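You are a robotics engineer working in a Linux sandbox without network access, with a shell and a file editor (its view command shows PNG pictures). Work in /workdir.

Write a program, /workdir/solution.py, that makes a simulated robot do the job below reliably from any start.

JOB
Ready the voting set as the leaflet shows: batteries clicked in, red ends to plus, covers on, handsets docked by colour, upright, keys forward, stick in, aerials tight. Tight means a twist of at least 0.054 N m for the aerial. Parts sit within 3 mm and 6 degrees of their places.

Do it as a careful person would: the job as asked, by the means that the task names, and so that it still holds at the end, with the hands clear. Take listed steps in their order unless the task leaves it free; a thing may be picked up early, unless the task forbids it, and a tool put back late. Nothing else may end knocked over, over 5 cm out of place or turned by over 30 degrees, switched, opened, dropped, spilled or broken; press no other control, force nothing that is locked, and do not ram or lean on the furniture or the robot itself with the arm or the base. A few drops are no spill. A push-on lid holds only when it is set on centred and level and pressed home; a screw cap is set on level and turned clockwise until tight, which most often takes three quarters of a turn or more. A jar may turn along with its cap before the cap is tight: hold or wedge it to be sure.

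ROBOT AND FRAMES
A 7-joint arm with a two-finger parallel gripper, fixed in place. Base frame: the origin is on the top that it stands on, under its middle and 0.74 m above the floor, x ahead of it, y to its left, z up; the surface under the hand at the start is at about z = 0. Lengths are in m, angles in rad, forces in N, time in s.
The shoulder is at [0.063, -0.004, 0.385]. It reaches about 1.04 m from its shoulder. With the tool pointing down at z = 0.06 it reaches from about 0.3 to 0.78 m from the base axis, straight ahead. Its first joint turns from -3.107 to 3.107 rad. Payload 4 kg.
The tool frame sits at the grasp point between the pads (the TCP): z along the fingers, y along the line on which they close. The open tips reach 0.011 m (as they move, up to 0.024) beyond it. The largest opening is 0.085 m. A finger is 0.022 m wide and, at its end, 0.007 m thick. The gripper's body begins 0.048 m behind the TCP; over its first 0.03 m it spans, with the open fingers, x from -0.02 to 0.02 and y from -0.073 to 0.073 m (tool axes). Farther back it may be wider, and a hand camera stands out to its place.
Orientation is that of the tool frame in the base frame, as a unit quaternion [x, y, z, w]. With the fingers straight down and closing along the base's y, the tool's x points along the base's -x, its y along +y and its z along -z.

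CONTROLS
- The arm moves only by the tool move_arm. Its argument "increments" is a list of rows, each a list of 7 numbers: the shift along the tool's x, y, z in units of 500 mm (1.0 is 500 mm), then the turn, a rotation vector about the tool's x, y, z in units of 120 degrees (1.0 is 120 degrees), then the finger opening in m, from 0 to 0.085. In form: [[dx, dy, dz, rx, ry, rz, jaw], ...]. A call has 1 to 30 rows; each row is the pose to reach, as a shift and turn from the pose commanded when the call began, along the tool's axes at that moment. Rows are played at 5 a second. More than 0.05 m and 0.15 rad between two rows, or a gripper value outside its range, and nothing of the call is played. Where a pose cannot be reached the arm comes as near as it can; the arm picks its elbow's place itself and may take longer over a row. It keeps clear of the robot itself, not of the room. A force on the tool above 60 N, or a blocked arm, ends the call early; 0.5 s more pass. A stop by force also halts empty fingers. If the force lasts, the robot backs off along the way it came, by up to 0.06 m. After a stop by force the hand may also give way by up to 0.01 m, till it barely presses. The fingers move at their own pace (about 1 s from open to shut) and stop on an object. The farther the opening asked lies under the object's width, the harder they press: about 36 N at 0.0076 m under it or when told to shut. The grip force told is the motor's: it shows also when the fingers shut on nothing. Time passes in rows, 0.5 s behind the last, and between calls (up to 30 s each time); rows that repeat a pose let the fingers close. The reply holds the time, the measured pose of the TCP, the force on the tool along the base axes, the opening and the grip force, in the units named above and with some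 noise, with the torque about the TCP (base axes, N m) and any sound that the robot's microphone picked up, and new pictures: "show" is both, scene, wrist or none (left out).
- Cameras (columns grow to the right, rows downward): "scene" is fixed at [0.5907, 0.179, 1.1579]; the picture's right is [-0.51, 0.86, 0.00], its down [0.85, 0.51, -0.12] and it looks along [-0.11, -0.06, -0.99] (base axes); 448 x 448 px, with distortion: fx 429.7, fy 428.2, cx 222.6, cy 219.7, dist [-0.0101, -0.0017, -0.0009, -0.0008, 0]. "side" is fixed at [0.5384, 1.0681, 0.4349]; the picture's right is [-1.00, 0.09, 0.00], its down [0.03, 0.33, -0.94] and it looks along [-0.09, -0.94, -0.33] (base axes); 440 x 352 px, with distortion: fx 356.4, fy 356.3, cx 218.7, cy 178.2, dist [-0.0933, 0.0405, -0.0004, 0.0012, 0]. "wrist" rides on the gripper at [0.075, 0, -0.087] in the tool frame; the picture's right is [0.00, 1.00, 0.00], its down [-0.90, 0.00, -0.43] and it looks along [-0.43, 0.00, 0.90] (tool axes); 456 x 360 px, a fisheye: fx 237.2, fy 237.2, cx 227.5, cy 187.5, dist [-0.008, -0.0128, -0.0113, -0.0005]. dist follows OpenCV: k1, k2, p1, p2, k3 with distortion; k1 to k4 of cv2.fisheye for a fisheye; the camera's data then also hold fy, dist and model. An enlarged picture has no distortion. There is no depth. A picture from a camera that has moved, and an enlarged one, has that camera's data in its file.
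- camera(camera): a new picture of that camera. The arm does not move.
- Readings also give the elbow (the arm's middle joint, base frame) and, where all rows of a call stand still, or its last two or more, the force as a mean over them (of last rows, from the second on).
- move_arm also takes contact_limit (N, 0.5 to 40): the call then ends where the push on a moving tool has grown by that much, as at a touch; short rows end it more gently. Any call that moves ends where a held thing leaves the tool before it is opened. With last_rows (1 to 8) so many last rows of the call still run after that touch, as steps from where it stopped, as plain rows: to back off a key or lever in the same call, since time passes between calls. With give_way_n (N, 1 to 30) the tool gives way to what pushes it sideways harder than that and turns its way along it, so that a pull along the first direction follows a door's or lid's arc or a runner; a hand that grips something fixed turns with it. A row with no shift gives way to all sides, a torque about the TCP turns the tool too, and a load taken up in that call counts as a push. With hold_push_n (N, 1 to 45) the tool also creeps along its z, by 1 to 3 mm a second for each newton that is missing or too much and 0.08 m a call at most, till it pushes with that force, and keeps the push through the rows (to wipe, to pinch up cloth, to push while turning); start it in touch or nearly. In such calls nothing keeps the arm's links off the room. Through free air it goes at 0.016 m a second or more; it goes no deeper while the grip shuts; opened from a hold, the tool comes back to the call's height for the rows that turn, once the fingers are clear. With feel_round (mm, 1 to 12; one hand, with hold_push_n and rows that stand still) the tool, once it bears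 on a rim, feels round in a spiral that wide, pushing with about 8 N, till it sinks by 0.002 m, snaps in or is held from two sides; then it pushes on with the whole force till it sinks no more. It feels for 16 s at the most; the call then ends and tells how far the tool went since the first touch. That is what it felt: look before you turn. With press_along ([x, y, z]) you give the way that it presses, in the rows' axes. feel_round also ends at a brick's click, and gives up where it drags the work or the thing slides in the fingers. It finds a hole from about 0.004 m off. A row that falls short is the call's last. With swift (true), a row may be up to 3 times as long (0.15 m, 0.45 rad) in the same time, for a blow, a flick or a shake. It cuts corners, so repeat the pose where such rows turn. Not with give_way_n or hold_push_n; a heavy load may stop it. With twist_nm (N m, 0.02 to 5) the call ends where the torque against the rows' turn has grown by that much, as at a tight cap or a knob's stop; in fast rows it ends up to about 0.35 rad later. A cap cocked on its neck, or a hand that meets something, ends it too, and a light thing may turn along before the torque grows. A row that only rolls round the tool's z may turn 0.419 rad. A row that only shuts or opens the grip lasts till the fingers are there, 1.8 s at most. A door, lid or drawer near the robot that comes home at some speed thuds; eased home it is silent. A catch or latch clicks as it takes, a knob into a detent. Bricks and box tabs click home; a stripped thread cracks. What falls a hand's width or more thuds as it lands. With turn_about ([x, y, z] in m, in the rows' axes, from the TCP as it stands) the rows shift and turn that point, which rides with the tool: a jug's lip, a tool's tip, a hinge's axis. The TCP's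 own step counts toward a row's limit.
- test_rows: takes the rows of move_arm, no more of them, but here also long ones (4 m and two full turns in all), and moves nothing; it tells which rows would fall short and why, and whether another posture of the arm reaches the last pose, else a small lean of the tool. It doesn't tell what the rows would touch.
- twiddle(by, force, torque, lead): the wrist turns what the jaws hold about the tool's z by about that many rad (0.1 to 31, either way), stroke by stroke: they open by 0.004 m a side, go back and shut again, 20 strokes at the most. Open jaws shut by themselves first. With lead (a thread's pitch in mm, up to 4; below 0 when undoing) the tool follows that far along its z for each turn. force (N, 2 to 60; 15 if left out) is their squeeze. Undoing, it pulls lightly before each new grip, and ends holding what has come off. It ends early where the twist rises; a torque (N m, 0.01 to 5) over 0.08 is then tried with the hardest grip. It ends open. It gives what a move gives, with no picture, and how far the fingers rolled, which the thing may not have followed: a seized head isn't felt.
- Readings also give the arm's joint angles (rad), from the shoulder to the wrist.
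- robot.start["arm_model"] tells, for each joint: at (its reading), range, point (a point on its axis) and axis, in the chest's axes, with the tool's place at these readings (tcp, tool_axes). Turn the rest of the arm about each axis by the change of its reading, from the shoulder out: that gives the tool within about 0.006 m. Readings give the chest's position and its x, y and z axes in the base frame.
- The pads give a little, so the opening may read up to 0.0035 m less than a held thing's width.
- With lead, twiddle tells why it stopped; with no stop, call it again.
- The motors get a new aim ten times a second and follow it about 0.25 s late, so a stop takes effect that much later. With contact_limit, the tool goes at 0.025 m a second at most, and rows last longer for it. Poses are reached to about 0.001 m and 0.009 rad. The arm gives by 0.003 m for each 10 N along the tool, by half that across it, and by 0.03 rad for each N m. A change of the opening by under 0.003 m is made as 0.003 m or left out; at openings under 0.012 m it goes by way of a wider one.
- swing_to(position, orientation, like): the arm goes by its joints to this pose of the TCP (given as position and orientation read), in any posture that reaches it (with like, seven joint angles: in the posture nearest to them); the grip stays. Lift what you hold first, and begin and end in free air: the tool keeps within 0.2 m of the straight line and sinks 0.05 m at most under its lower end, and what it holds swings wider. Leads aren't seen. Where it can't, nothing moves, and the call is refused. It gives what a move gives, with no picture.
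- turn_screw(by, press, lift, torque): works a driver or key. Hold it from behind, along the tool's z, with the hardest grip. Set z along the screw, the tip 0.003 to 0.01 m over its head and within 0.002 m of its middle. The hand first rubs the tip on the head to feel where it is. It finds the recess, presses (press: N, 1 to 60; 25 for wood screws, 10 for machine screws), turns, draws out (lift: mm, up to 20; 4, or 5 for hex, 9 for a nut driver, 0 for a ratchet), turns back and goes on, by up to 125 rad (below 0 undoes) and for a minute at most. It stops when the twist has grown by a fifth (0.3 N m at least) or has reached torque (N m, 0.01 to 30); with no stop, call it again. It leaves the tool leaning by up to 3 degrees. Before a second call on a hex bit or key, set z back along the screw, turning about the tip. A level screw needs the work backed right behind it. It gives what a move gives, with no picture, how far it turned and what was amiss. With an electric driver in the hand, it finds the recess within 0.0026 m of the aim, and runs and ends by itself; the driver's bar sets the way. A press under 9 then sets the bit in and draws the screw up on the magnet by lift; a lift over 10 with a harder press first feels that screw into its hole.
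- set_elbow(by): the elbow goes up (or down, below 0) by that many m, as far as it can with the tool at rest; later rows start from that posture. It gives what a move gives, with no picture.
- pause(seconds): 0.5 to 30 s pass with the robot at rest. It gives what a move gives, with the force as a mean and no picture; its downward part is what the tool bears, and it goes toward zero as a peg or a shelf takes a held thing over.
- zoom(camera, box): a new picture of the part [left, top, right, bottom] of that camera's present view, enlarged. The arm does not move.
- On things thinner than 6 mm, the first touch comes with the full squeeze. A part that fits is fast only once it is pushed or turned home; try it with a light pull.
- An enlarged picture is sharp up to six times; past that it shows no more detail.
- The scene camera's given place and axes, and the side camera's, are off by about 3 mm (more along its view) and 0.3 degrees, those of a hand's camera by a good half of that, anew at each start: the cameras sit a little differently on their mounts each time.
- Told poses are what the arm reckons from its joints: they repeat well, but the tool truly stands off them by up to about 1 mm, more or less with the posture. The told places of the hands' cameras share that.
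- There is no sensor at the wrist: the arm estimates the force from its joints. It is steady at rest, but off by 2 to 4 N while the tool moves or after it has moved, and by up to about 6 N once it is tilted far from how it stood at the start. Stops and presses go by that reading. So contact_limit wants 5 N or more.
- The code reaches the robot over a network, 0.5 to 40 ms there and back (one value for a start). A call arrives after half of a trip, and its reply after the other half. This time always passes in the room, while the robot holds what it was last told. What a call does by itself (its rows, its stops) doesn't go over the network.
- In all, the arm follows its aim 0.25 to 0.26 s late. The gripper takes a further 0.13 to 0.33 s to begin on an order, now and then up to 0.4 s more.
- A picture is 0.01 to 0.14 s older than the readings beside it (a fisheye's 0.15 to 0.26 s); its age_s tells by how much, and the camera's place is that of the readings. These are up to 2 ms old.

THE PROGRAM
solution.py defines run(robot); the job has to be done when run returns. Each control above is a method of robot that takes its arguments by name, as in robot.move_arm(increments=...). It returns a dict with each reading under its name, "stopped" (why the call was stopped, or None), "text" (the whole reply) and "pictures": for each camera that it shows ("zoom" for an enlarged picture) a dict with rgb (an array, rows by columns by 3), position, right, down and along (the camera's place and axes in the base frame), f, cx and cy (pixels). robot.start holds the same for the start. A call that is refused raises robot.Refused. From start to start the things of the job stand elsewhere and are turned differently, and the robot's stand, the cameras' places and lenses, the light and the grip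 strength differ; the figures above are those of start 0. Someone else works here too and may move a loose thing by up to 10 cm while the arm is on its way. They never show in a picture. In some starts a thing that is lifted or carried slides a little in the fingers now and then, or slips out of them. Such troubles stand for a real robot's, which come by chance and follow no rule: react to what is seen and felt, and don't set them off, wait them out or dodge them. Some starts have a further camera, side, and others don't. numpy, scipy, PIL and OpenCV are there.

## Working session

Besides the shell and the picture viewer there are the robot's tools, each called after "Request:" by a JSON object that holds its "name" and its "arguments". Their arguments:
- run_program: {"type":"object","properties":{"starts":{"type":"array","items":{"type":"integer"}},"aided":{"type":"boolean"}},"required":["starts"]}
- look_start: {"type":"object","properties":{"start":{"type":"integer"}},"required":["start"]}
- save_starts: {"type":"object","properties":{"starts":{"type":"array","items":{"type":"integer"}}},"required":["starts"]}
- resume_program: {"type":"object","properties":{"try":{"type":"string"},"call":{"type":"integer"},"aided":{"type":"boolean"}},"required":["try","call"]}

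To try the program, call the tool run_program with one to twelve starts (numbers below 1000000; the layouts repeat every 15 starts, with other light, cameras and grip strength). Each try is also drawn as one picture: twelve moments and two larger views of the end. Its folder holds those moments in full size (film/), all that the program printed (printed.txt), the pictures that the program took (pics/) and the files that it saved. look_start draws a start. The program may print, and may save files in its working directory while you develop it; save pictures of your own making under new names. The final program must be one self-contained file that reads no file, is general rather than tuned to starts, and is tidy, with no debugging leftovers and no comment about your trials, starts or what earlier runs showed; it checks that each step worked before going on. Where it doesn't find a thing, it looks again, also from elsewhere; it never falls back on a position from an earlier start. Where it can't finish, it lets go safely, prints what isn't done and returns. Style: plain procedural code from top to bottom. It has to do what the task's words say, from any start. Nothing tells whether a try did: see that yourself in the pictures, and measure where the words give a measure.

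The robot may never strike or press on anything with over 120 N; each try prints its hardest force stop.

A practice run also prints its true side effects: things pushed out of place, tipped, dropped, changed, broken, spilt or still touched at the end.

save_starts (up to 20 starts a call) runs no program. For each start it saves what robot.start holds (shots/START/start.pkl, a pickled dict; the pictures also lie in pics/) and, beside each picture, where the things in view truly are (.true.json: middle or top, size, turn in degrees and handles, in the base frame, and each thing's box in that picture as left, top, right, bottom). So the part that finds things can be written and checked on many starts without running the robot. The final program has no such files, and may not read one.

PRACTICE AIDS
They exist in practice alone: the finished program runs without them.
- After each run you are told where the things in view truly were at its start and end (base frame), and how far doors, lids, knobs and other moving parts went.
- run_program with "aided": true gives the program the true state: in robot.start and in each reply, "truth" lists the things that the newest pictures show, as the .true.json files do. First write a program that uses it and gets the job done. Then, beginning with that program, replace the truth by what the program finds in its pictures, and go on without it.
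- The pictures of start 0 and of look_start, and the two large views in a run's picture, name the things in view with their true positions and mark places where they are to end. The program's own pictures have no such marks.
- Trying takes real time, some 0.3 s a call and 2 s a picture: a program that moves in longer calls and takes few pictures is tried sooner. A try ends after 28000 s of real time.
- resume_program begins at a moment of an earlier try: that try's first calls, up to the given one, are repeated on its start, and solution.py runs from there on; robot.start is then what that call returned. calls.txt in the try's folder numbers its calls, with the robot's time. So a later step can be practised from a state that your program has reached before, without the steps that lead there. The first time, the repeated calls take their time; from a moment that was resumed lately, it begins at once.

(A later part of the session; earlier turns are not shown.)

```bash
cd /workdir/dev; cat p1_geometry.py p2_arm.py
```

```text
"""Readies the voting set: batteries, covers, handsets, receiver stick, aerials.

Poses are 4 x 4 matrices in the base frame; lengths are in m, angles in rad.
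"""
import itertools

import cv2
import numpy as np
from scipy.spatial import ConvexHull
from scipy.spatial.transform import Rotation

MM = 0.001
DEG = np.pi / 180
X, Y, Z = np.eye(3)
COLOURS = ("orange", "green", "blue")

bot = {}      # the robot, its last readings and its calibration
world = {}    # name -> what is known about that thing


# ---------------------------------------------------------------- poses

def unit(v):
    return np.asarray(v, float) / (np.linalg.norm(v) + 1e-12)


def pose(R=None, p=(0, 0, 0)):
    T = np.eye(4)
    if R is not None:
        T[:3, :3] = R
    T[:3, 3] = p
    return T


def shift(x=0.0, y=0.0, z=0.0):
    return pose(None, (x, y, z))


def turn(axis, angle=1.0):
    return pose(cv2.Rodrigues(np.asarray(axis, float) * angle)[0])


def inverse(T):
    return pose(T[:3, :3].T, -T[:3, :3].T @ T[:3, 3])


def apply(T, points):
    return np.asarray(points, float) @ T[:3, :3].T + T[:3, 3]


def moved(T, v):
    return shift(*v) @ T


def flat(x, y, z, yaw):
    return shift(x, y, z) @ turn(Z, yaw)


def yaw_of(T):
    return np.arctan2(T[1, 0], T[0, 0])


def rotvec(R):
    return Rotation.from_matrix(R[:3, :3]).as_rotvec()


def gap(A, B):
    """Distance and angle between two poses."""
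    return np.linalg.norm(A[:3, 3] - B[:3, 3]), np.linalg.norm(rotvec(inverse(A) @ B))


def between(A, B, t):
    T = A @ turn(rotvec(inverse(A) @ B), t)
    T[:3, 3] = (1 - t) * A[:3, 3] + t * B[:3, 3]
    return T


def levelled(T):
    """The nearest pose in which a thing rests on one of its faces."""
    k = np.argmax(np.abs(T[2, :3]))
    axis = np.cross(T[:3, k] * np.sign(T[2, k]), Z)
    return pose(turn(unit(axis), np.arcsin(np.linalg.norm(axis)))[:3, :3] @ T[:3, :3], T[:3, 3])


def hand_down(p, yaw, pitch=0.0, roll=0.0):
    """Tool pose with the camera's side toward yaw; pitch swings the fingers toward that side."""
    return flat(*p, yaw) @ turn(X, np.pi) @ turn(Y, pitch) @ turn(X, roll)


# ---------------------------------------------------------------- shapes (given in mm)
# A shape is a list of convex parts, each a set of points and a radius of rounding.

def box(x0, x1, y0, y1, z0, z1, r=0.0):
    corners = itertools.product((x0 + r, x1 - r), (y0 + r, y1 - r), (z0 + r, z1 - r))
    return np.array(list(corners), float) * MM, r * MM


def patch(x, y, length, width, z=0.0):
    return box(x - length / 2, x + length / 2, y - width / 2, y + width / 2, z, z)


def rod(axis, rings, r=0.0):
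    """A round part along an axis, through rings of (place, diameter)."""
    a = np.linspace(0, 2 * np.pi, 24, endpoint=False)
    points = [np.roll([s, (d / 2 - r) * np.cos(t), (d / 2 - r) * np.sin(t)], axis) for s, d in rings for t in a]
    return np.array(points) * MM, r * MM


def tip_reach(width):
    """How far the finger tips stand beyond the TCP at this opening."""
    return np.sqrt(0.05715 ** 2 - (width / 2 - 0.006) ** 2) - 0.03298


def pad(width, side):
    tip, y = tip_reach(width) / MM, width / 2 / MM
    rim = [(s * (11 - 3.6 + 3.6 * np.cos(a)), tip - 3.6 + 3.6 * np.sin(a))
           for s in (1, -1) for a in np.linspace(0, np.pi / 2, 5)]
    rim += [(11, tip - 36), (-11, tip - 36)]
    return np.array([(x, side * d, z) for x, z in rim for d in (y, y + 6.6)]) * MM, 0.0


def finger_backs(width):
    """What stands behind the pads: finger bones, links and the gripper's body."""
    tip, y = tip_reach(width) / MM, width / 2 / MM
    parts = [box(-20, 20, -40, 40, -90, -47)]
    for side in (1, -1):
        knuckle = box(-15, 15, side * (y + 1), side * (y + 22), tip - 50, tip - 37)[0]
        root = box(-20, 20, side * 6, side * 62, -78, -70)[0]
        parts += [box(-8, 8, side * (y + 6), side * (y + 13.5), tip - 40, tip - 4),
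                  (np.vstack([knuckle, root]), 0.0)]
    return parts


def fingers(width):
    return [pad(width, 1), pad(width, -1)] + finger_backs(width)


def placed(shape, T):
    return [(apply(T, points), r) for points, r in shape]


def rectangle(half_x, half_y, z, count=32):
    """Points spread round a rectangle, in m."""
    corners = np.array([[1, 1], [-1, 1], [-1, -1], [1, -1], [1, 1]]) * [half_x, half_y]
    way = np.cumsum([0, half_x, half_y, half_x, half_y])
    s = (np.arange(count) + 0.5) / count * way[-1]
    return np.column_stack([np.interp(s, way, corners[:, 0]), np.interp(s, way, corners[:, 1]), np.full(count, z)])


def grid(xs, ys, zs):
    return np.array(list(itertools.product(xs, ys, zs)), float)


# ---------------------------------------------------------------- the things
# Each frame lies in the middle of its thing; the leaflet's lies in its lower edge.
# battery: x to the red end.  handset: x to the top, z to the back.  cover: z to the outside.
# stick and aerial: z away from the plug or nut.  dock and leaflet: y to the back.

HALF = {kind: np.array(size) * MM / 2 for kind, size in {
    "battery": (50, 14.2, 14.2), "cover": (66, 50, 11), "handset": (124, 50, 23), "stick": (19, 9.5, 46),
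    "aerial": (14, 14, 91), "dock": (270, 120, 44), "holder": (140, 40, 22), "rack": (186, 62, 10),
    "leaflet": (420, 314, 0)}.items()}
SHAPES = {
    "battery": [rod(0, [(-24.2, 14.2), (23.2, 14.2)], 0.5)],
    "cover": [box(-33, 33, -25, 25, -5.5, 5.2, 0.6)],
    "handset": [box(-62, 62, -25, 25, -11.5, 11.5, 1.8)],
    "open handset": [box(-62, -30.4, -25, 25, -11.5, 11.5, 1.8), box(36.4, 62, -25, 25, -11.5, 11.5, 1.8),
                     box(-62, 62, -25, 25, -11.5, 1.2, 1.8), box(-27, 33, -21.5, 21.5, 0, 4)],
    "stick": [box(-9.45, 9.45, -4.75, 4.75, -11.7, 23, 1.0)],
    "aerial": [rod(2, [(-45.5, 12.9), (-0.7, 14), (42.5, 7.9), (45.5, 4.1)])],
    "dock": [box(-134.8, 134.8, -59.9, 59.9, -22, 22)],
    "holder": [box(-70, 70, -20, 20, -11, 11)],
    "rack": [box(-93, 93, -31, 31, -5, 5)],
    "leaflet": [(np.array([[x, y, z] for x in (-210, 210) for y, z in ((0, 4), (157, 270))]) * MM, 0.0)]}
PAINT = {"battery": "battery", "stick": "white", "aerial": "dark", "dock": "dark", "holder": "tan", "rack": "tan",
         "leaflet": "white"}

LEVEL = np.eye(4)
UPRIGHT = turn(Y, -90 * DEG)
FACES = [LEVEL, turn(X, np.pi)] + [turn(axis, a * DEG) for axis in (X, Y) for a in (90, -90)]
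RESTS = {"handset": [LEVEL, UPRIGHT] + FACES[1:4], "cover": [LEVEL] + FACES[2:4], "battery": [LEVEL],
         "stick": [LEVEL] + FACES[2:4], "aerial": [LEVEL] + FACES[4:]}

SHEET = shift(0, 0.0785, 0.137) @ turn(X, 59.5 * DEG)
SLOTS = (-80, 0, 80)
DOCK_MARKS = [patch(x, -44.1, 50.2, 12.2, 22) for x in SLOTS] + [patch(40, 40, 18.1, 11.1, 22)]
DOCK_SLOTS = [patch(x, -16.1, 51.6, 24.6, 22) for x in SLOTS]
DOCK_TOP = [patch(0, 0, 269.6, 119.8, 22)]
STUDS = np.array([(-117, 42, 22), (117, 42, 22)]) * MM
STUD_PINS = [(rod(2, [(0, 6), (7, 6), (8.5, 4)])[0] + stud, 0.0) for stud in STUDS]
POCKETS = {"stick": [shift(0, 0, 0.024)], "aerial": [shift(x, 0, 0.0385) for x in (-0.05, 0.05)]}
PLUG = box(-6, 6, -2.3, 2.3, -23, -11.7)
KEYS = patch(12.5, 0, 85, 40, -11.5)
CELLS = [patch(3, y, 48, 12, 4) for y in (-9, 9)]
CELL_PRINT = [patch(1.85, y, 38.1, 9.7, -6.5) for y in (-8.9, 8.9)]
HOLLOWS = {"dock": [patch(x, -16.1, 54, 27, -1.5) for x in SLOTS] + [patch(40, 40, 15, 8, 18.5)],
           "rack": [patch(x, 0, 17, 54, 0) for x in range(-75, 76, 30)],
           "holder": [patch(x, 0, 17, 17, -7) for x in (-50, 50)] + [patch(0, 0, 22, 12, 1)],
           "open handset": [patch(3, 0, 56, 35, -3.4)]}


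# ---------------------------------------------------------------- the arm's kinematics

def read_arm_model(start):
    model = start["arm_model"]
    chest = pose(np.array(start["chest axes"]).T, start["chest position"])
    bot["at"] = np.array(model["at"])
    bot["limits"] = np.array(model["range"]).T + [[0.12, 0.1, 0.12, 0.3, 0.12, 0.1, 0.25],
                                                  [-0.12, -0.1, -0.12, -0.1, -0.12, -0.1, -0.25]]
    bot["points"] = apply(chest, model["point"])
    bot["axes"] = np.array([unit(chest[:3, :3] @ axis) for axis in model["axis"]])
    axes = Rotation.from_matrix(np.array(model["tool_axes"]).T).as_matrix()
    bot["tcp"] = chest @ pose(axes, model["tcp"])


def forward(q):
    """Tool poses, and points on and directions of the joints' axes, for rows of joint angles."""
    T = np.tile(np.eye(4), (len(q), 1, 1))
    points, axes = [], []
    for j, (point, axis) in enumerate(zip(bot["points"], bot["axes"])):
        points.append(T[:, :3, :3] @ point + T[:, :3, 3])
        axes.append(T[:, :3, :3] @ axis)
        step = np.tile(np.eye(4), (len(q), 1, 1))
        step[:, :3, :3] = Rotation.from_rotvec(np.outer(q[:, j] - bot["at"][j], axis)).as_matrix()
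        step[:, :3, 3] = point - step[:, :3, :3] @ point
        T = T @ step
    return T @ bot["tcp"], np.stack(points, 1), np.stack(axes, 1)


def solve(goals, q, rounds=25):
    """Joint angles near q that reach each of the tool poses, and which of them do."""
    goals, q = np.asarray(goals), np.clip(q, *bot["limits"])
    for _ in range(rounds + 1):
        T, points, axes = forward(q)
        twist = Rotation.from_matrix(goals[:, :3, :3] @ T[:, :3, :3].transpose(0, 2, 1)).as_rotvec()
        miss = np.hstack([goals[:, :3, 3] - T[:, :3, 3], 0.3 * twist])
        if np.abs(miss).max() < 0.0002:
            break
        J = np.concatenate([np.cross(axes, T[:, None, :3, 3] - points), 0.3 * axes], 2)
        free = np.ones(q.shape + (1,))
        for _ in range(2):
            K = J * free
            step = (K @ np.linalg.solve(K.transpose(0, 2, 1) @ K + 1e-4 * np.eye(6), miss[..., None]))[..., 0]
            free[(q <= bot["limits"][0]) & (step < 0) | (q >= bot["limits"][1]) & (step > 0)] = 0
        q = np.clip(q + step / np.maximum(1, np.abs(step).max(1, keepdims=True) / 0.4), *bot["limits"])
    return q, np.abs(miss).max(1) < 0.0008


def strain(q):
    """How awkward a posture is: the elbow swung aside, stretched or folded, a wrist near its end."""
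    excess = np.maximum(np.abs(q[:, 4:]) - [1.2, 1.6, 2.3], 0)
    return (0.5 * q[:, 2] ** 2 + np.sum(excess ** 2 * [0.5, 4, 2], 1)
            + 6 * np.maximum(0.7 - q[:, 3], 0) ** 2 + 10 * np.maximum(q[:, 3] - 2.2, 0) ** 2)


def postures(goals):
    """The easiest elbow-up posture for each tool pose, and its strain (inf where there is none)."""
    goals = np.asarray(goals)
    wrist = goals[:, :3, 3] - 0.31 * goals[:, :3, 2] - bot["points"][1]
    best, cost = np.zeros((len(goals), 7)), np.full(len(goals), np.inf)
    span = np.linalg.norm(wrist, axis=1)
    for swivel in (0.0, 0.6, -0.6):
        i = np.flatnonzero((span > 0.24) & (span < 0.74) & (cost > 0.3))
        if len(i) == 0:
            break
        q = np.zeros((len(i), 7))
        q[:, 0] = np.arctan2(wrist[i, 1], wrist[i, 0]) + swivel
        q[:, 2] = swivel
        q[:, 3] = np.arccos(np.clip((span[i] ** 2 - 0.2759) / 0.2645, -1, 1))
        q[:, 1] = np.arccos(wrist[i, 2] / span[i]) - np.arcsin(0.3143 * np.sin(q[:, 3]) / span[i])
        q[:, 5] = 0.5
        T = forward(q)[0]
        q[:, 6] = np.arctan2(-np.sum(goals[i, :3, 0] * T[:, :3, 1], 1), np.sum(goals[i, :3, 0] * T[:, :3, 0], 1))
        q, reached = solve(goals[i], q)
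        new = np.where(reached & (np.abs(q[:, 2]) < 1.4), strain(q), np.inf)
        better = new < cost[i]
        best[i[better]], cost[i[better]] = q[better], new[better]
    return best, cost
```

```bash
cd /workdir/dev; cat p3_vision.py p4_space.py
```

```text
# ---------------------------------------------------------------- pictures

CAMERA_MOUNT = shift(0.0751, 0, -0.0867) @ turn(Y, -0.4446) @ turn(Z, 90 * DEG)
WOOD = np.array([175.0, 155.0, 125.0])
HUES = {"orange": (23, 18), "green": (135, 56), "blue": (221, 31), "yellow": (51, 15), "red": (0, 15),
        "tan": (33, 16), "brass": (42, 15)}


def camera_pose(pic):
    return pose(np.stack([pic["right"], pic["down"], pic["along"]], 1), pic["position"])


def project(pic, points):
    """The pixels at which a picture shows these points."""
    x, y, z = np.moveaxis(apply(inverse(pic["pose"]), points), -1, 0)
    d = pic.get("dist")
    if d is not None and pic["model"] == "fisheye":
        r = np.hypot(x, y) + 1e-12
        t = np.minimum(np.arctan2(r, z), 1.3)
        k = t * (1 + d[0] * t ** 2 + d[1] * t ** 4 + d[2] * t ** 6 + d[3] * t ** 8) / r
        u, v = x * k, y * k
    else:
        u, v = x / np.maximum(z, 0.005), y / np.maximum(z, 0.005)
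        if d is not None:
            rr = np.minimum(u * u + v * v, 1.5)
            k = 1 + d[0] * rr + d[1] * rr ** 2 + d[4] * rr ** 3
            u, v = (u * k + 2 * d[2] * u * v + d[3] * (rr + 2 * u * u),
                    v * k + 2 * d[3] * u * v + d[2] * (rr + 2 * v * v))
    return np.stack([pic["cx"] + pic["f"] * u, pic["cy"] + pic.get("fy", pic["f"]) * v], -1)


def sample(image, uv):
    rows = np.resize(uv.astype(np.float32), (uv.size // 1000 + 1, 500, 2))
    values = cv2.remap(image, rows, None, cv2.INTER_LINEAR, borderMode=cv2.BORDER_CONSTANT)
    return values.reshape(-1, *image.shape[2:])[:uv.size // 2].reshape(uv.shape[:-1] + image.shape[2:])


def prepared(raw, gain=1.0, mount_error=LEVEL):
    """A picture with its camera's pose corrected and its colour cast taken out."""
    pic = dict(raw)
    pic["pose"] = camera_pose(raw) @ mount_error
    pic["image"] = cv2.GaussianBlur(raw["rgb"].astype(np.float32), (0, 0), 0.7) * np.float32(gain)
    pic["hsv"] = cv2.cvtColor(pic["image"] + 3, cv2.COLOR_RGB2HSV)
    pic["seen"] = np.ones(raw["rgb"].shape[:2], np.float32)
    pic["maps"] = {}
    return pic


def white_balance(rgb):
    """Gains that give the table, the commonest warm colour in view, its usual tone."""
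    pixels = rgb.reshape(-1, 3)[::5].astype(float)
    warm = pixels[(pixels[:, 0] > 1.15 * pixels[:, 2]) & (pixels[:, 1] > 1.05 * pixels[:, 2]) & (pixels[:, 0] > 45)]
    return WOOD / np.median(warm, 0) if len(warm) > 100 else np.ones(3)


def within(values, low, high, soft):
    return np.clip(np.minimum(values - low, high - values) / soft + 0.5, 0, 1)


def likeness(pic, colour):
    """A map that falls off where this colour ends."""
    if colour not in pic["maps"]:
        hue, sat, value = cv2.split(pic["hsv"])
        if colour in HUES:
            middle, reach = HUES[colour]
            m = sat * within((hue - middle + 180) % 360 - 180, -reach, reach, 8) * np.clip(value / 25 - 0.6, 0, 1)
        elif colour == "battery":
            m = sat * np.clip(value / 25 - 0.6, 0, 1) * within(np.abs((hue + 157) % 360 - 180), 14, 42, 6)
        elif colour == "white":
            m = np.clip(1 - 2 * sat, 0, 1) * np.clip(value / 120, 0, 1)
        elif colour == "pale":
            m = 0.5 * np.log(value * (1 - sat) + 10)
        else:
            m = np.log(value + 10) * (0.5 if colour == "bright" else -0.5)
        pic["maps"][colour] = m.astype(np.float32)
    return pic["maps"][colour]


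def disc(radius):
    return cv2.getStructuringElement(cv2.MORPH_ELLIPSE, (2 * radius + 1, 2 * radius + 1))


def presence(pic, colour):
    """A map from 0 to 1 of where the picture shows this colour."""
    if (colour, "is") not in pic["maps"]:
        hue, sat, value = cv2.split(pic["hsv"])
        if colour == "table":
            m = within(hue, 20, 58, 8) * within(sat, 0.16, 0.42, 0.04) * within(value, 60, 999, 20)
        elif colour == "tan":
            m = within(hue, 22, 42, 4) * within(sat, 0.37, 0.66, 0.08) * within(value, 45, 999, 20)
        elif colour == "white":
            m = within(sat, -1, 0.18, 0.06) * within(value, 90, 999, 30)
        elif colour == "dark":
            m = within(sat, -1, 0.42, 0.1) * within(value, -99, 105, 30) * (1 - presence(pic, "table"))
        elif colour == "print":
            paper = cv2.morphologyEx(pic["image"][..., 2], cv2.MORPH_CLOSE, disc(12))
            marks = (pic["image"][..., 2] < 0.8 * paper) & (sat < 0.3) & (paper > 110) & (pic["seen"] > 0)
            m = cv2.morphologyEx(marks.astype(np.uint8), cv2.MORPH_CLOSE, disc(28))
        else:
            m = within(likeness(pic, colour), {"green": 0.33, "blue": 0.42}.get(colour, 0.52), 9, 0.16)
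        pic["maps"][colour, "is"] = m.astype(np.float32)
    return pic["maps"][colour, "is"]


def draw(pic, shape, grow=0.0):
    """The pixels that a shape (in the base frame) covers, grown by so many pixels."""
    mask = np.zeros(pic["image"].shape[:2], np.uint8)
    for points, r in shape:
        depth = np.linalg.norm(points.mean(0) - pic["pose"][:3, 3])
        hull = cv2.convexHull(np.round(np.clip(project(pic, points), -3000, 3000) * 8).astype(np.int32))
        cv2.fillConvexPoly(mask, hull, 1, shift=3)
        edge = int(round(2 * (grow + r * pic["f"] / depth)))
        if edge > 1:
            cv2.polylines(mask, [hull], True, 1, edge, shift=3)
    return mask


def outline(pic, shape, T):
    """Points on a shape's outline (in its own frame), their outward normals and rounding in pixels."""
    parts = placed(shape, T)
    found = []
    for k, ((own, r), (points, _)) in enumerate(zip(shape, parts)):
        uv = project(pic, points)
        ring = cv2.convexHull(uv.astype(np.float32), returnPoints=False).ravel()
        a, b = ring, np.roll(ring, -1)
        step = uv[b] - uv[a]
        length = np.linalg.norm(step, axis=1) + 1e-9
        ends = np.cumsum(length)
        s = np.arange(1.0, ends[-1], max(2.0, ends[-1] / 160))
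        i = np.searchsorted(ends, s)
        t = 1 - (ends[i] - s) / length[i]
        spots = own[a[i]] + t[:, None] * (own[b[i]] - own[a[i]])
        seen = apply(T, spots)
        at = project(pic, seen)
        normal = step[i, ::-1] * [1, -1] / length[i, None]
        normal *= np.sign(np.sum((at - uv[ring].mean(0)) * normal, 1))[:, None]
        bulge = r * pic["f"] / np.linalg.norm(seen - pic["pose"][:3, 3], axis=1)
        free = np.ones(len(s), bool)
        if len(shape) > 1 and len(s):
            others = draw(pic, parts[:k] + parts[k + 1:]).astype(np.float32)
            free = sample(others, at + normal * (bulge[:, None] + 2.5)) < 0.3
        found.append(np.column_stack([spots, normal, bulge])[free])
    found = np.vstack(found)
    return found[:, :3], found[:, 3:5], found[:, 5]


def find_edges(pic, colour, at, normal, reach):
    """How far along each normal the colour ends, and whether it clearly does."""
    s = np.arange(-reach - 2.0, reach + 2.01, 0.5)
    line = at[:, None] + s[None, :, None] * normal[:, None]
    side = normal[:, None, ::-1] * [1, -1]
    m, rgb = (sum(sample(image, line + k * side) for k in (-1, 0, 1)) / 3
              for image in (likeness(pic, colour), pic["image"]))
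    fall = np.maximum(m[:, :-8] - m[:, 8:], 0)
    contrast = np.linalg.norm(rgb[:, 3:-5] - rgb[:, 5:-3], axis=2)
    rows = np.arange(len(at))
    k = np.argmax(fall * np.sqrt(contrast) * (1 - 0.4 * (s[4:-4] / reach) ** 2), 1)
    near = np.clip(k[:, None] + np.arange(-2, 3), 0, fall.shape[1] - 1)
    k = np.clip(near[rows, np.argmax(contrast[rows[:, None], near], 1)], 1, fall.shape[1] - 2)
    a, b, c = (contrast[rows, k + j] for j in (-1, 0, 1))
    offset = s[4 + k] + 0.5 * np.clip(0.5 * (c - a) / np.maximum(2 * b - a - c, 1e-6), -1, 1)
    return offset, (fall[rows, k] > 0.08) & (b > 3)


def fit(layers, T, slack, axes=LEVEL, reaches=(12, 7, 4, 2.5, 2)):
    """Moves a model until its outline lies on the edges in one or more pictures.

    layers lists (picture, shape, colour); slack tells how far the pose may stray along and about
    the given axes. Returns the pose and the share of the visible outline that lies on edges.
    """
    axes, slack = axes[:3, :3], np.maximum(slack, 1e-7)
    total, share = np.zeros(6), 0.0
    for reach in reaches:
        found, count = [], 0
        for pic, shape, colour in layers:
            spots, normal, bulge = outline(pic, shape, T)
            if len(spots):
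                at = project(pic, apply(T, spots)) + normal * bulge[:, None]
                visible = sample(pic["seen"][5:-5, 5:-5], at - 5) > 0.9
                offset, clear = find_edges(pic, colour, at, normal, reach)
                goal, k = np.sum(at * normal, 1) + offset - bulge, visible & clear
                found.append((pic, spots[k], normal[k], goal[k]))
                count += visible.sum()
        if sum(len(goal) for *_, goal in found) < 12:
            return T, 0.0
        for scale in (reach / 2, reach / 3, reach / 4, reach / 4):
            rows = []
            for pic, spots, normal, goal in found:
                points = apply(T, spots)
                along = np.sum(project(pic, points + 1e-5 * np.eye(4, 3)[:, None]) * normal, 2)
                slope = (along[:3] - along[3]).T / 1e-5
                rows.append(np.column_stack([slope @ axes, np.cross(points - T[:3, 3], slope) @ axes, goal - along[3]]))
            J, miss = np.vstack(rows)[:, :6] * slack, np.vstack(rows)[:, 6]
            w = 0.5 / (1 + (miss / scale) ** 2) ** 2
            step = np.linalg.solve(J.T @ (J * w[:, None]) + np.eye(6), J.T @ (w * miss) - total / slack) * slack
            total += step
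            T = pose(turn(axes @ step[3:])[:3, :3] @ T[:3, :3], T[:3, 3] + axes @ step[:3])
        share = np.sum(np.abs(miss) < 1.2) / max(count, 30)
    return T, share


def hide(pic, shape, grow=3):
    """Marks what a shape (in the base frame) covers as not to be looked at."""
    pic["seen"] = pic["seen"] * (1 - draw(pic, shape, grow))


def level_of(pic, image, points):
    """The mean of a map over the last but one axis of the points, as far as they are seen, and the seen share."""
    uv = project(pic, points)
    seen = sample(pic["seen"], uv)
    return np.sum(sample(image, uv) * seen, -1) / np.maximum(seen.sum(-1), 1), seen.mean(-1)


def probes(kind, colour, how):
    """Where a thing resting at the origin shows which colour, and the rings round it that do not."""
    x, y, z = np.abs(how[:3, :3]) @ HALF[kind]
    inside = [(rectangle(x - min(0.003, x / 2), y - min(0.003, y / 2), 2 * z), colour)]
    rings = [rectangle(x + 0.006, y + 0.006, level) for level in (0, 2 * z)]
    if kind == "battery":
        inside = [(grid(range(-21, 12, 4), (-4, 0, 4), (11,)) * MM, "yellow"),
                  (grid((17, 20), (-3, 3), (11,)) * MM, "red")]
    elif kind == "leaflet":
        inside = [(apply(SHEET, grid(range(-180, 181, 40), range(-130, 131, 37), (0,)) * MM), colour)]
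        rings = [apply(SHEET, rectangle(0.215, 0.162, 0, 60))]
    elif kind in ("stick", "aerial") and z > y and z > x:
        inside = [(grid((-2 * MM, 2 * MM), (0,), np.linspace(0.7 * z, 1.9 * z, 8)), colour)]
        rings = [rectangle(x + 0.006, y + 0.006, level, 16) for level in (0.6 * z, 2 * z)]
    return inside, rings


def match(pic, colour, inside, rings, spots, yaw):
    """How well the picture shows a thing, given by its probes, at each spot."""
    levels = [level_of(pic, presence(pic, c), spots[:, None] + apply(turn(Z, yaw), points)) for points, c in inside]
    beyond = []
    for ring in rings:
        uv = project(pic, spots[:, None] + apply(turn(Z, yaw), ring))
        beyond.append(sample(presence(pic, colour), uv) * sample(pic["seen"], uv))
    return np.mean([level * np.minimum(1, seen / 0.7) for level, seen in levels], 0) - np.min(beyond, 0).mean(1)


def search(pic, kind, colour, how, spots):
    """The pose, near one of the spots, in which a resting thing suits the picture best, and how well."""
    inside, rings = probes(kind, colour, how)
    points, step = inside[0][0], search_step(kind)
    yaws = np.linspace(-np.pi, np.pi, int(5 * np.abs(points[:, :2]).max() / step) + 8, endpoint=False)
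    cloud = np.array([apply(turn(Z, 2.4 * k), point) for k, point in enumerate(points[:32])])
    hint = np.prod(level_of(pic, presence(pic, colour), spots[:, None] + cloud), 0)
    spots = spots[np.argsort(-hint)[:min(2000, np.sum(hint > 0.08))]]
    best, score = None, 0.0
    for _ in range(3 if len(spots) else 0):
        for yaw in yaws:
            value = match(pic, colour, inside, rings, spots, yaw)
            if kind == "leaflet":
                value -= spots @ turn(Z, yaw)[:3, 1] < 0.1
            if value.max() > score:
                best, score = (spots[value.argmax()], yaw), value.max()
        if best is None:
            break
        step /= 2.5
        spots = best[0] + grid(range(-2, 3), range(-2, 3), (0,)) * step
        yaws = best[1] + np.arange(-2, 3) * (yaws[1] - yaws[0]) / 2.5
    return (None, 0.0) if best is None else (resting(kind, how, *best[0], best[1]), score)


def search_step(kind):
    return float(np.clip(0.25 * np.sort(HALF[kind])[1], 0.004, 0.015))


def resting(kind, how, x, y, floor, yaw):
    return flat(x, y, floor + np.abs(how[2, :3]) @ HALF[kind], yaw) @ how


# ---------------------------------------------------------------- room to move

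STAND = [(shift(0.0175, 0.0415, 0.0825), (0.104, 0.173, 0.018)), (shift(0.06, 0, 0.25), (0.05, 0.05, 0.17)),
         (shift(-0.05, 0.17, 0.65), (0.03, 0.03, 0.55))]
STAND += [(flat(0, 0, 0.03, k * 45 * DEG), (0.111, 0.046, 0.035)) for k in range(4)]


def obstacles(skip=()):
    """Boxes, as pose and half size, round the robot's stand, the things and the wall behind the leaflet."""
    boxes = list(STAND)
    for name, thing in world.items():
        T = thing["pose"]
        if name in skip or T is None:
            continue
        if name == "leaflet":
            boxes += [(T @ SHEET @ shift(z=-0.03), (0.215, 0.162, 0.035)), (T @ shift(0, 0.44, 0.7), (1.5, 0.2, 0.7))]
        elif thing["kind"] == "aerial":
            boxes += [(T, (0.004, 0.004, 0.0455)), (T @ shift(z=-0.015), (0.006, 0.006, 0.03))]
        elif model_of(name) == "open handset":
            boxes += [(T @ shift(*points.mean(0)), np.ptp(points, axis=0) / 2 + r) for points, r in shape_of(name)]
        elif thing["on"] not in names("handset") or model_of(thing["on"]) == "open handset":
            boxes.append((T, HALF[thing["kind"]]))
    return boxes


def hand_balls(width):
    """Balls (x, y, z, radius) that fill the hand and wrist, in the tool frame."""
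    tip, y = tip_reach(width) / MM, width / 2 / MM
    balls = [(0, s, -68, 22) for s in (-18, 0, 18)] + [(62, s, -160, 26) for s in (-28, 0, 28)]
    balls += [(0, 0, -108, 41), (0, 0, -135, 44), (81, 0, -100, 26), (55, 0, -118, 15), (-48, 0, -105, 26)]
    balls += [(0, 0, z, 52) for z in (-165, -205, -245, -285)]
    for side in (1, -1):
        balls += [(x, side * (y + 3.3), tip - z, 3.5) for x in (-7.5, 0, 7.5) for z in (3.5, 10, 18, 30)]
        balls += [(x, side * (y + 8.5), tip - z, 5) for x in (-3.5, 3.5) for z in (7, 16, 28)]
        knuckle, root = np.array([y + 19, tip - 48]), np.array([47 + y / 3, -85])
        for s, z in (knuckle - [12, -2], knuckle, (knuckle + root) / 2, root):
            balls += [(x, side * s, z, 11) for x in (-8, 8)]
    return np.array(balls) * MM


def thing_balls(kind, T=LEVEL):
    r = min(0.005, HALF[kind].min())
    spans = [np.linspace(r - half, half - r, int(np.ceil((half - r) / 0.007)) + 1) for half in HALF[kind]]
    centres = apply(T, grid(*spans))
    return np.column_stack([centres, np.full(len(centres), r)])


def distance(centres, radii, boxes):
    """For each row of balls, how near it comes to a box."""
    nearest = np.full(len(centres), 1.0)
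    for T, half in boxes:
        d = np.abs((centres - T[:3, 3]) @ T[:3, :3]) - half
        d = np.linalg.norm(np.maximum(d, 0), axis=2) + np.minimum(d.max(2), 0) - radii
        nearest = np.minimum(nearest, d.min(1))
    return nearest


def carried(tools, balls):
    tools = np.reshape(tools, (-1, 4, 4))
    return np.einsum("nij,mj->nmi", tools[:, :3, :3], balls[:, :3]) + tools[:, None, :3, 3]


def room(tools, balls, boxes):
    return distance(carried(tools, balls), balls[:, 3], boxes)


def height(tools, balls):
    return (carried(tools, balls)[..., 2] - balls[:, 3]).min(1)


def arm_room(q, boxes):
    """How near the forearm comes to a box."""
    points = forward(q)[1]
    share = np.linspace(0, 1, 9)[:, None]
    return distance(points[:, None, 3] * (1 - share) + points[:, None, 5] * share, 0.06, boxes)


def load_balls():
    """The hand as it is now, with what it holds."""
    balls = hand_balls(max(bot["width"], bot["jaw"]))
    return np.vstack([balls, thing_balls(world[bot["holds"]]["kind"], bot["held"])]) if bot["holds"] else balls


def margin(tools, free):
    """The room wanted at each pose of a way; less near its ends, where there may be little."""
    travelled = np.cumsum(np.r_[0, np.linalg.norm(np.diff(tools[:, :3, 3], axis=0), axis=1)])
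    wanted = np.minimum(free[0] + travelled / 8, free[-1] + (travelled[-1] - travelled) / 8)
    return np.minimum(0.8 * wanted, 0.025) - 0.001


def inland(points):
    """How far inside the well-covered part of the table the points lie."""
    rim = ConvexHull(bot["table"][:, :2]).equations
    return -(points[:, :2] @ rim[:, :2].T + rim[:, 2]).max(1)


def clear_way(q0, q1):
    """Postures through which the arm gets from q0 to q1, raised at the shoulder as far as needed."""
    balls, boxes = load_balls(), obstacles(family(bot["holds"]))
    shoulder = np.eye(7)[1]
    best, most = None, -1.0
    for lift, ramp in [(0, 0.5)] + list(itertools.product((0.1, 0.2, 0.35, 0.55, 0.8, 1.1), (0.2, 0))):
        stops = [q0, q0 + ramp * (q1 - q0) - lift * shoulder, q1 - ramp * (q1 - q0) - lift * shoulder, q1]
        stops = stops if lift else [q0, q1]
        q = np.vstack([np.linspace(a, b, int(np.abs((b - a) * [4, 4, 3, 3, 2, 2, 1]).max() / 0.1) + 2)
                       for a, b in zip(stops, stops[1:])])
        tools = forward(q)[0]
        free = np.min([room(tools, balls, boxes), height(tools, balls), arm_room(q, boxes)], 0)
        spare = (free - margin(tools, free)).min()
        if spare > 0:
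            return stops[1:]
        if spare > most and free.min() > 0.003:
            best, most = stops[1:], spare
    return best


def polar(T):
    """A tool pose as bearing and distance from the shoulder, height, lean (two numbers) and heading."""
    x, y = T[:2, 3] - bot["points"][1, :2]
    local = turn(Z, -np.arctan2(y, x)) @ T
    lean = unit(np.cross(-Z, local[:3, 2])) * np.arccos(min(1, -local[2, 2]))
    return np.array([np.arctan2(y, x), np.hypot(x, y), T[2, 3], *lean[:2], yaw_of(turn(-lean) @ local)])


def from_polar(bearing, reach, z, lean_x, lean_y, heading):
    return (flat(*bot["points"][1, :2], z, bearing) @ shift(reach) @ turn((lean_x, lean_y, 0))
            @ hand_down((0, 0, 0), heading))


def low_way(goal, q):
    """Tool poses that take what is held to a goal low over the table, and round the other things if they can."""
    balls, boxes = load_balls(), obstacles(family(bot["holds"]))
    start, end, t = polar(bot["tool"]), polar(goal), np.linspace(0, 1, 37)
    end[5] += 2 * np.pi * np.round((q[6] - bot["joints"][6] - end[5] + start[5]) / (2 * np.pi))
    ways, costs = [], []
    for bulge in np.arange(-4, 5) * 0.06:
        places = start + np.outer(t, end - start) + np.outer(bulge * np.sin(np.pi * t), np.eye(6)[1])
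        tools = np.array([from_polar(*place) for place in places])
        free = np.minimum(room(tools, balls, boxes), height(tools, balls))
        wanted, lift = margin(tools, free), np.zeros(len(t))
        while np.any(free < wanted) and lift.max() < 0.2:
            i = np.flatnonzero(free < wanted)
            lift[i] += 0.015
            raised = [moved(tools[k], lift[k] * Z) for k in i]
            free[i] = np.minimum(room(raised, balls, boxes), height(raised, balls))
        centres = (tools @ bot["held"])[:, :3, 3]
        steps = np.r_[0, np.linalg.norm(np.diff(centres, axis=0), axis=1)]
        apart = np.abs(np.cumsum(steps) - np.cumsum(steps)[:, None])
        lift = (lift - np.maximum(apart - 0.02, 0)).max(1)
        tools[:, 2, 3] += lift
        over_things = distance((centres * (1, 1, 0) + 0.005 * Z)[:, None], 0.025, boxes) < 0
        risk = 1 + 25 * lift + 2 * over_things + 40 * np.maximum(0.03 - inland(centres), 0)
        ways.append(tools)
        costs.append(steps @ risk if room(tools, balls, boxes).min() > min(0.003, *wanted) else np.inf)
    ways, costs, joints = np.array(ways), np.array(costs), np.tile(bot["joints"], (len(ways), 1))
    for k in range(0, len(t), 3):
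        joints, reached = solve(ways[:, k], joints, 12)
        costs += np.where(reached & (arm_room(joints, boxes) > 0.01), 0.05 * strain(joints), np.inf)
    return [*ways[costs.argmin()], goal] if costs.min() < np.inf else None


# ---------------------------------------------------------------- moving

def trouble(why):
    raise RuntimeError(why)


def lost(name, what_happened):
    """Raises trouble with a thing that has to be looked for afresh."""
    world[name].update(on=None, home=False, unsure=world[name]["kind"] in RESTS)
    trouble(f"the {name} {what_happened}")


def note(reply, still=False):
    """Keeps the readings of a reply."""
    bot.update(tool=pose(Rotation.from_quat(reply["orientation"]).as_matrix(), reply["position"]),
               joints=np.array(reply["joint angles"]), width=reply["width"], force=np.array(reply["force"]),
               stopped=reply["stopped"], still=still)
    bot["snaps"] += any(word in line for line in reply["text"].splitlines() if line.startswith("heard")
                        for word in ("snap", "click"))
    if bot["holds"]:
        put(bot["holds"], bot["tool"] @ bot["held"])
    return reply


def check_hold():
    """Raises trouble if what was held has left the fingers."""
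    name = bot["holds"]
    if name and bot["width"] < bot["held width"] - 0.003:
        bot["holds"] = None
        lost(name, "slipped out of the fingers")


def play(steps, **options):
    """Plays steps in the tool frame as rows; tells whether they were stopped."""
    rows = [[float(v) for v in (*step[:3, 3] / 0.5, *rotvec(step) / (120 * DEG), bot["jaw"])] for step in steps]
    note(bot["robot"].move_arm(increments=rows, **options))
    if bot["stopped"] and bot["holds"]:
        stopped = bot["stopped"]
        note(bot["robot"].pause(seconds=1.0), still=True)
        bot["stopped"] = stopped
    check_hold()
    return bool(bot["stopped"])


def glide(goal, stride=0.03, **options):
    """Moves the tool in a straight line; tells whether it was stopped on the way."""
    while True:
        step = inverse(bot["tool"]) @ goal
        length, angle = gap(LEVEL, step)
        count = int(max(1, np.ceil(length / stride), np.ceil(angle / 0.12)))
        stopped = play([between(LEVEL, step, k / count) for k in range(1, min(count, 30) + 1)], **options)
        if stopped or count <= 30:
            return stopped


def follow(way):
    """Moves the tool gently through a row of poses, with the elbow kept up; tells whether it was stopped on the way."""
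    way = [bot["tool"]] + way
    time = np.cumsum([0] + [np.max(np.divide(gap(a, b), (0.02, 0.1))) + 1e-6 for a, b in zip(way, way[1:])])
    places = np.interp(np.linspace(0, time[-1], int(time[-1]) + 2)[1:], time, range(len(way)))
    poses = [between(way[int(k)], way[int(np.ceil(k))], k % 1) for k in places]
    for k in range(0, len(poses), 14):
        if play([inverse(bot["tool"]) @ T for T in poses[k:k + 14]]):
            return True
        if abs(bot["joints"][2]) > 0.5:
            note(bot["robot"].set_elbow(by=0.3))
            check_hold()
    return False


def nudge(v, **options):
    return glide(moved(bot["tool"], v), **options)


def approach(goal):
    """Goes slowly to a pose that should be free; tells whether it got there or nearly, and backs off if not."""
    start = bot["tool"]
    if glide(goal, stride=0.005, contact_limit=8) and gap(bot["tool"], goal)[0] > 0.004:
        glide(start)
        return False
    return True


def settle(goal, point=(0, 0, 0)):
    """Brings a point of the tool frame as near to its goal as steps of 1 mm and half a degree allow."""
    for _ in range(4):
        error = inverse(bot["tool"]) @ goal
        options = []
        for extra in grid((0, -1, 1), (0, -1, 1), (0,)):
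            angles = (np.round(rotvec(error) / (0.5 * DEG) * 0.85) + extra) * 0.5 * DEG
            way = apply(error, point) - apply(turn(angles), point)
            step = np.round(way / MM * 0.9) * MM
            cost = np.hypot(np.linalg.norm((way - step)[:2]), 0.025 * np.linalg.norm(angles - rotvec(error)))
            options.append((cost + 0.00005 * (step.any() or angles.any()), step, angles))
        _, step, angles = min(options, key=lambda option: option[0])
        if not step.any() and not angles.any():
            return
        play([shift(*step) @ turn(angles)] * 2)


def set_jaw(width):
    if abs(width - bot["jaw"]) > 0.002:
        bot["jaw"] = float(np.clip(width, 0, 0.085))
        play([LEVEL])


def rest():
    if not bot["still"]:
        note(bot["robot"].pause(seconds=0.5), still=True)
        check_hold()


def swing(goal, like):
    """Goes to a pose by the joints, or in a straight line if that is refused and the line is free."""
    try:
        note(bot["robot"].swing_to(position=goal[:3, 3].tolist(), like=like.tolist(),
                                   orientation=Rotation.from_matrix(goal[:3, :3]).as_quat().tolist()))
    except bot["robot"].Refused:
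        way = [between(bot["tool"], goal, t) for t in np.linspace(0.1, 1, 10)]
        if min(room(way, load_balls(), obstacles(family(bot["holds"]))).min(), height(way, load_balls()).min()) < 0.005:
            raise
        glide(goal, stride=0.02)
    if bot["stopped"]:
        rest()
        trouble("the arm was stopped in a swing")
    check_hold()


def travel(goal, q=None):
    """Takes the arm to a pose in free air, round what is in the way; a load goes low and slowly."""
    if q is None:
        (q,), (cost,) = postures([goal])
        if cost == np.inf:
            trouble("a place is out of reach")
    way = low_way(goal, q) if bot["holds"] else None
    if way and follow(way):
        trouble("the arm was stopped on its way")
    if way and gap(bot["tool"], goal)[0] < 0.01:
        return
    for _ in range(3):
        stops = clear_way(bot["joints"], q)
        if stops:
            break
        nudge(0.04 * Z, stride=0.01, contact_limit=10)
    else:
        trouble("there is no clear way for the arm")
    for stop in stops:
        parts = int(np.abs((stop - bot["joints"]) * [1, 1, 0.7, 0.7, 0.5, 0.5, 0]).max() / 0.9) + 1
        for like in np.linspace(bot["joints"], stop, parts + 1)[1:]:
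            swing(goal if np.allclose(like, q) else forward(like[None])[0][0], like)
```

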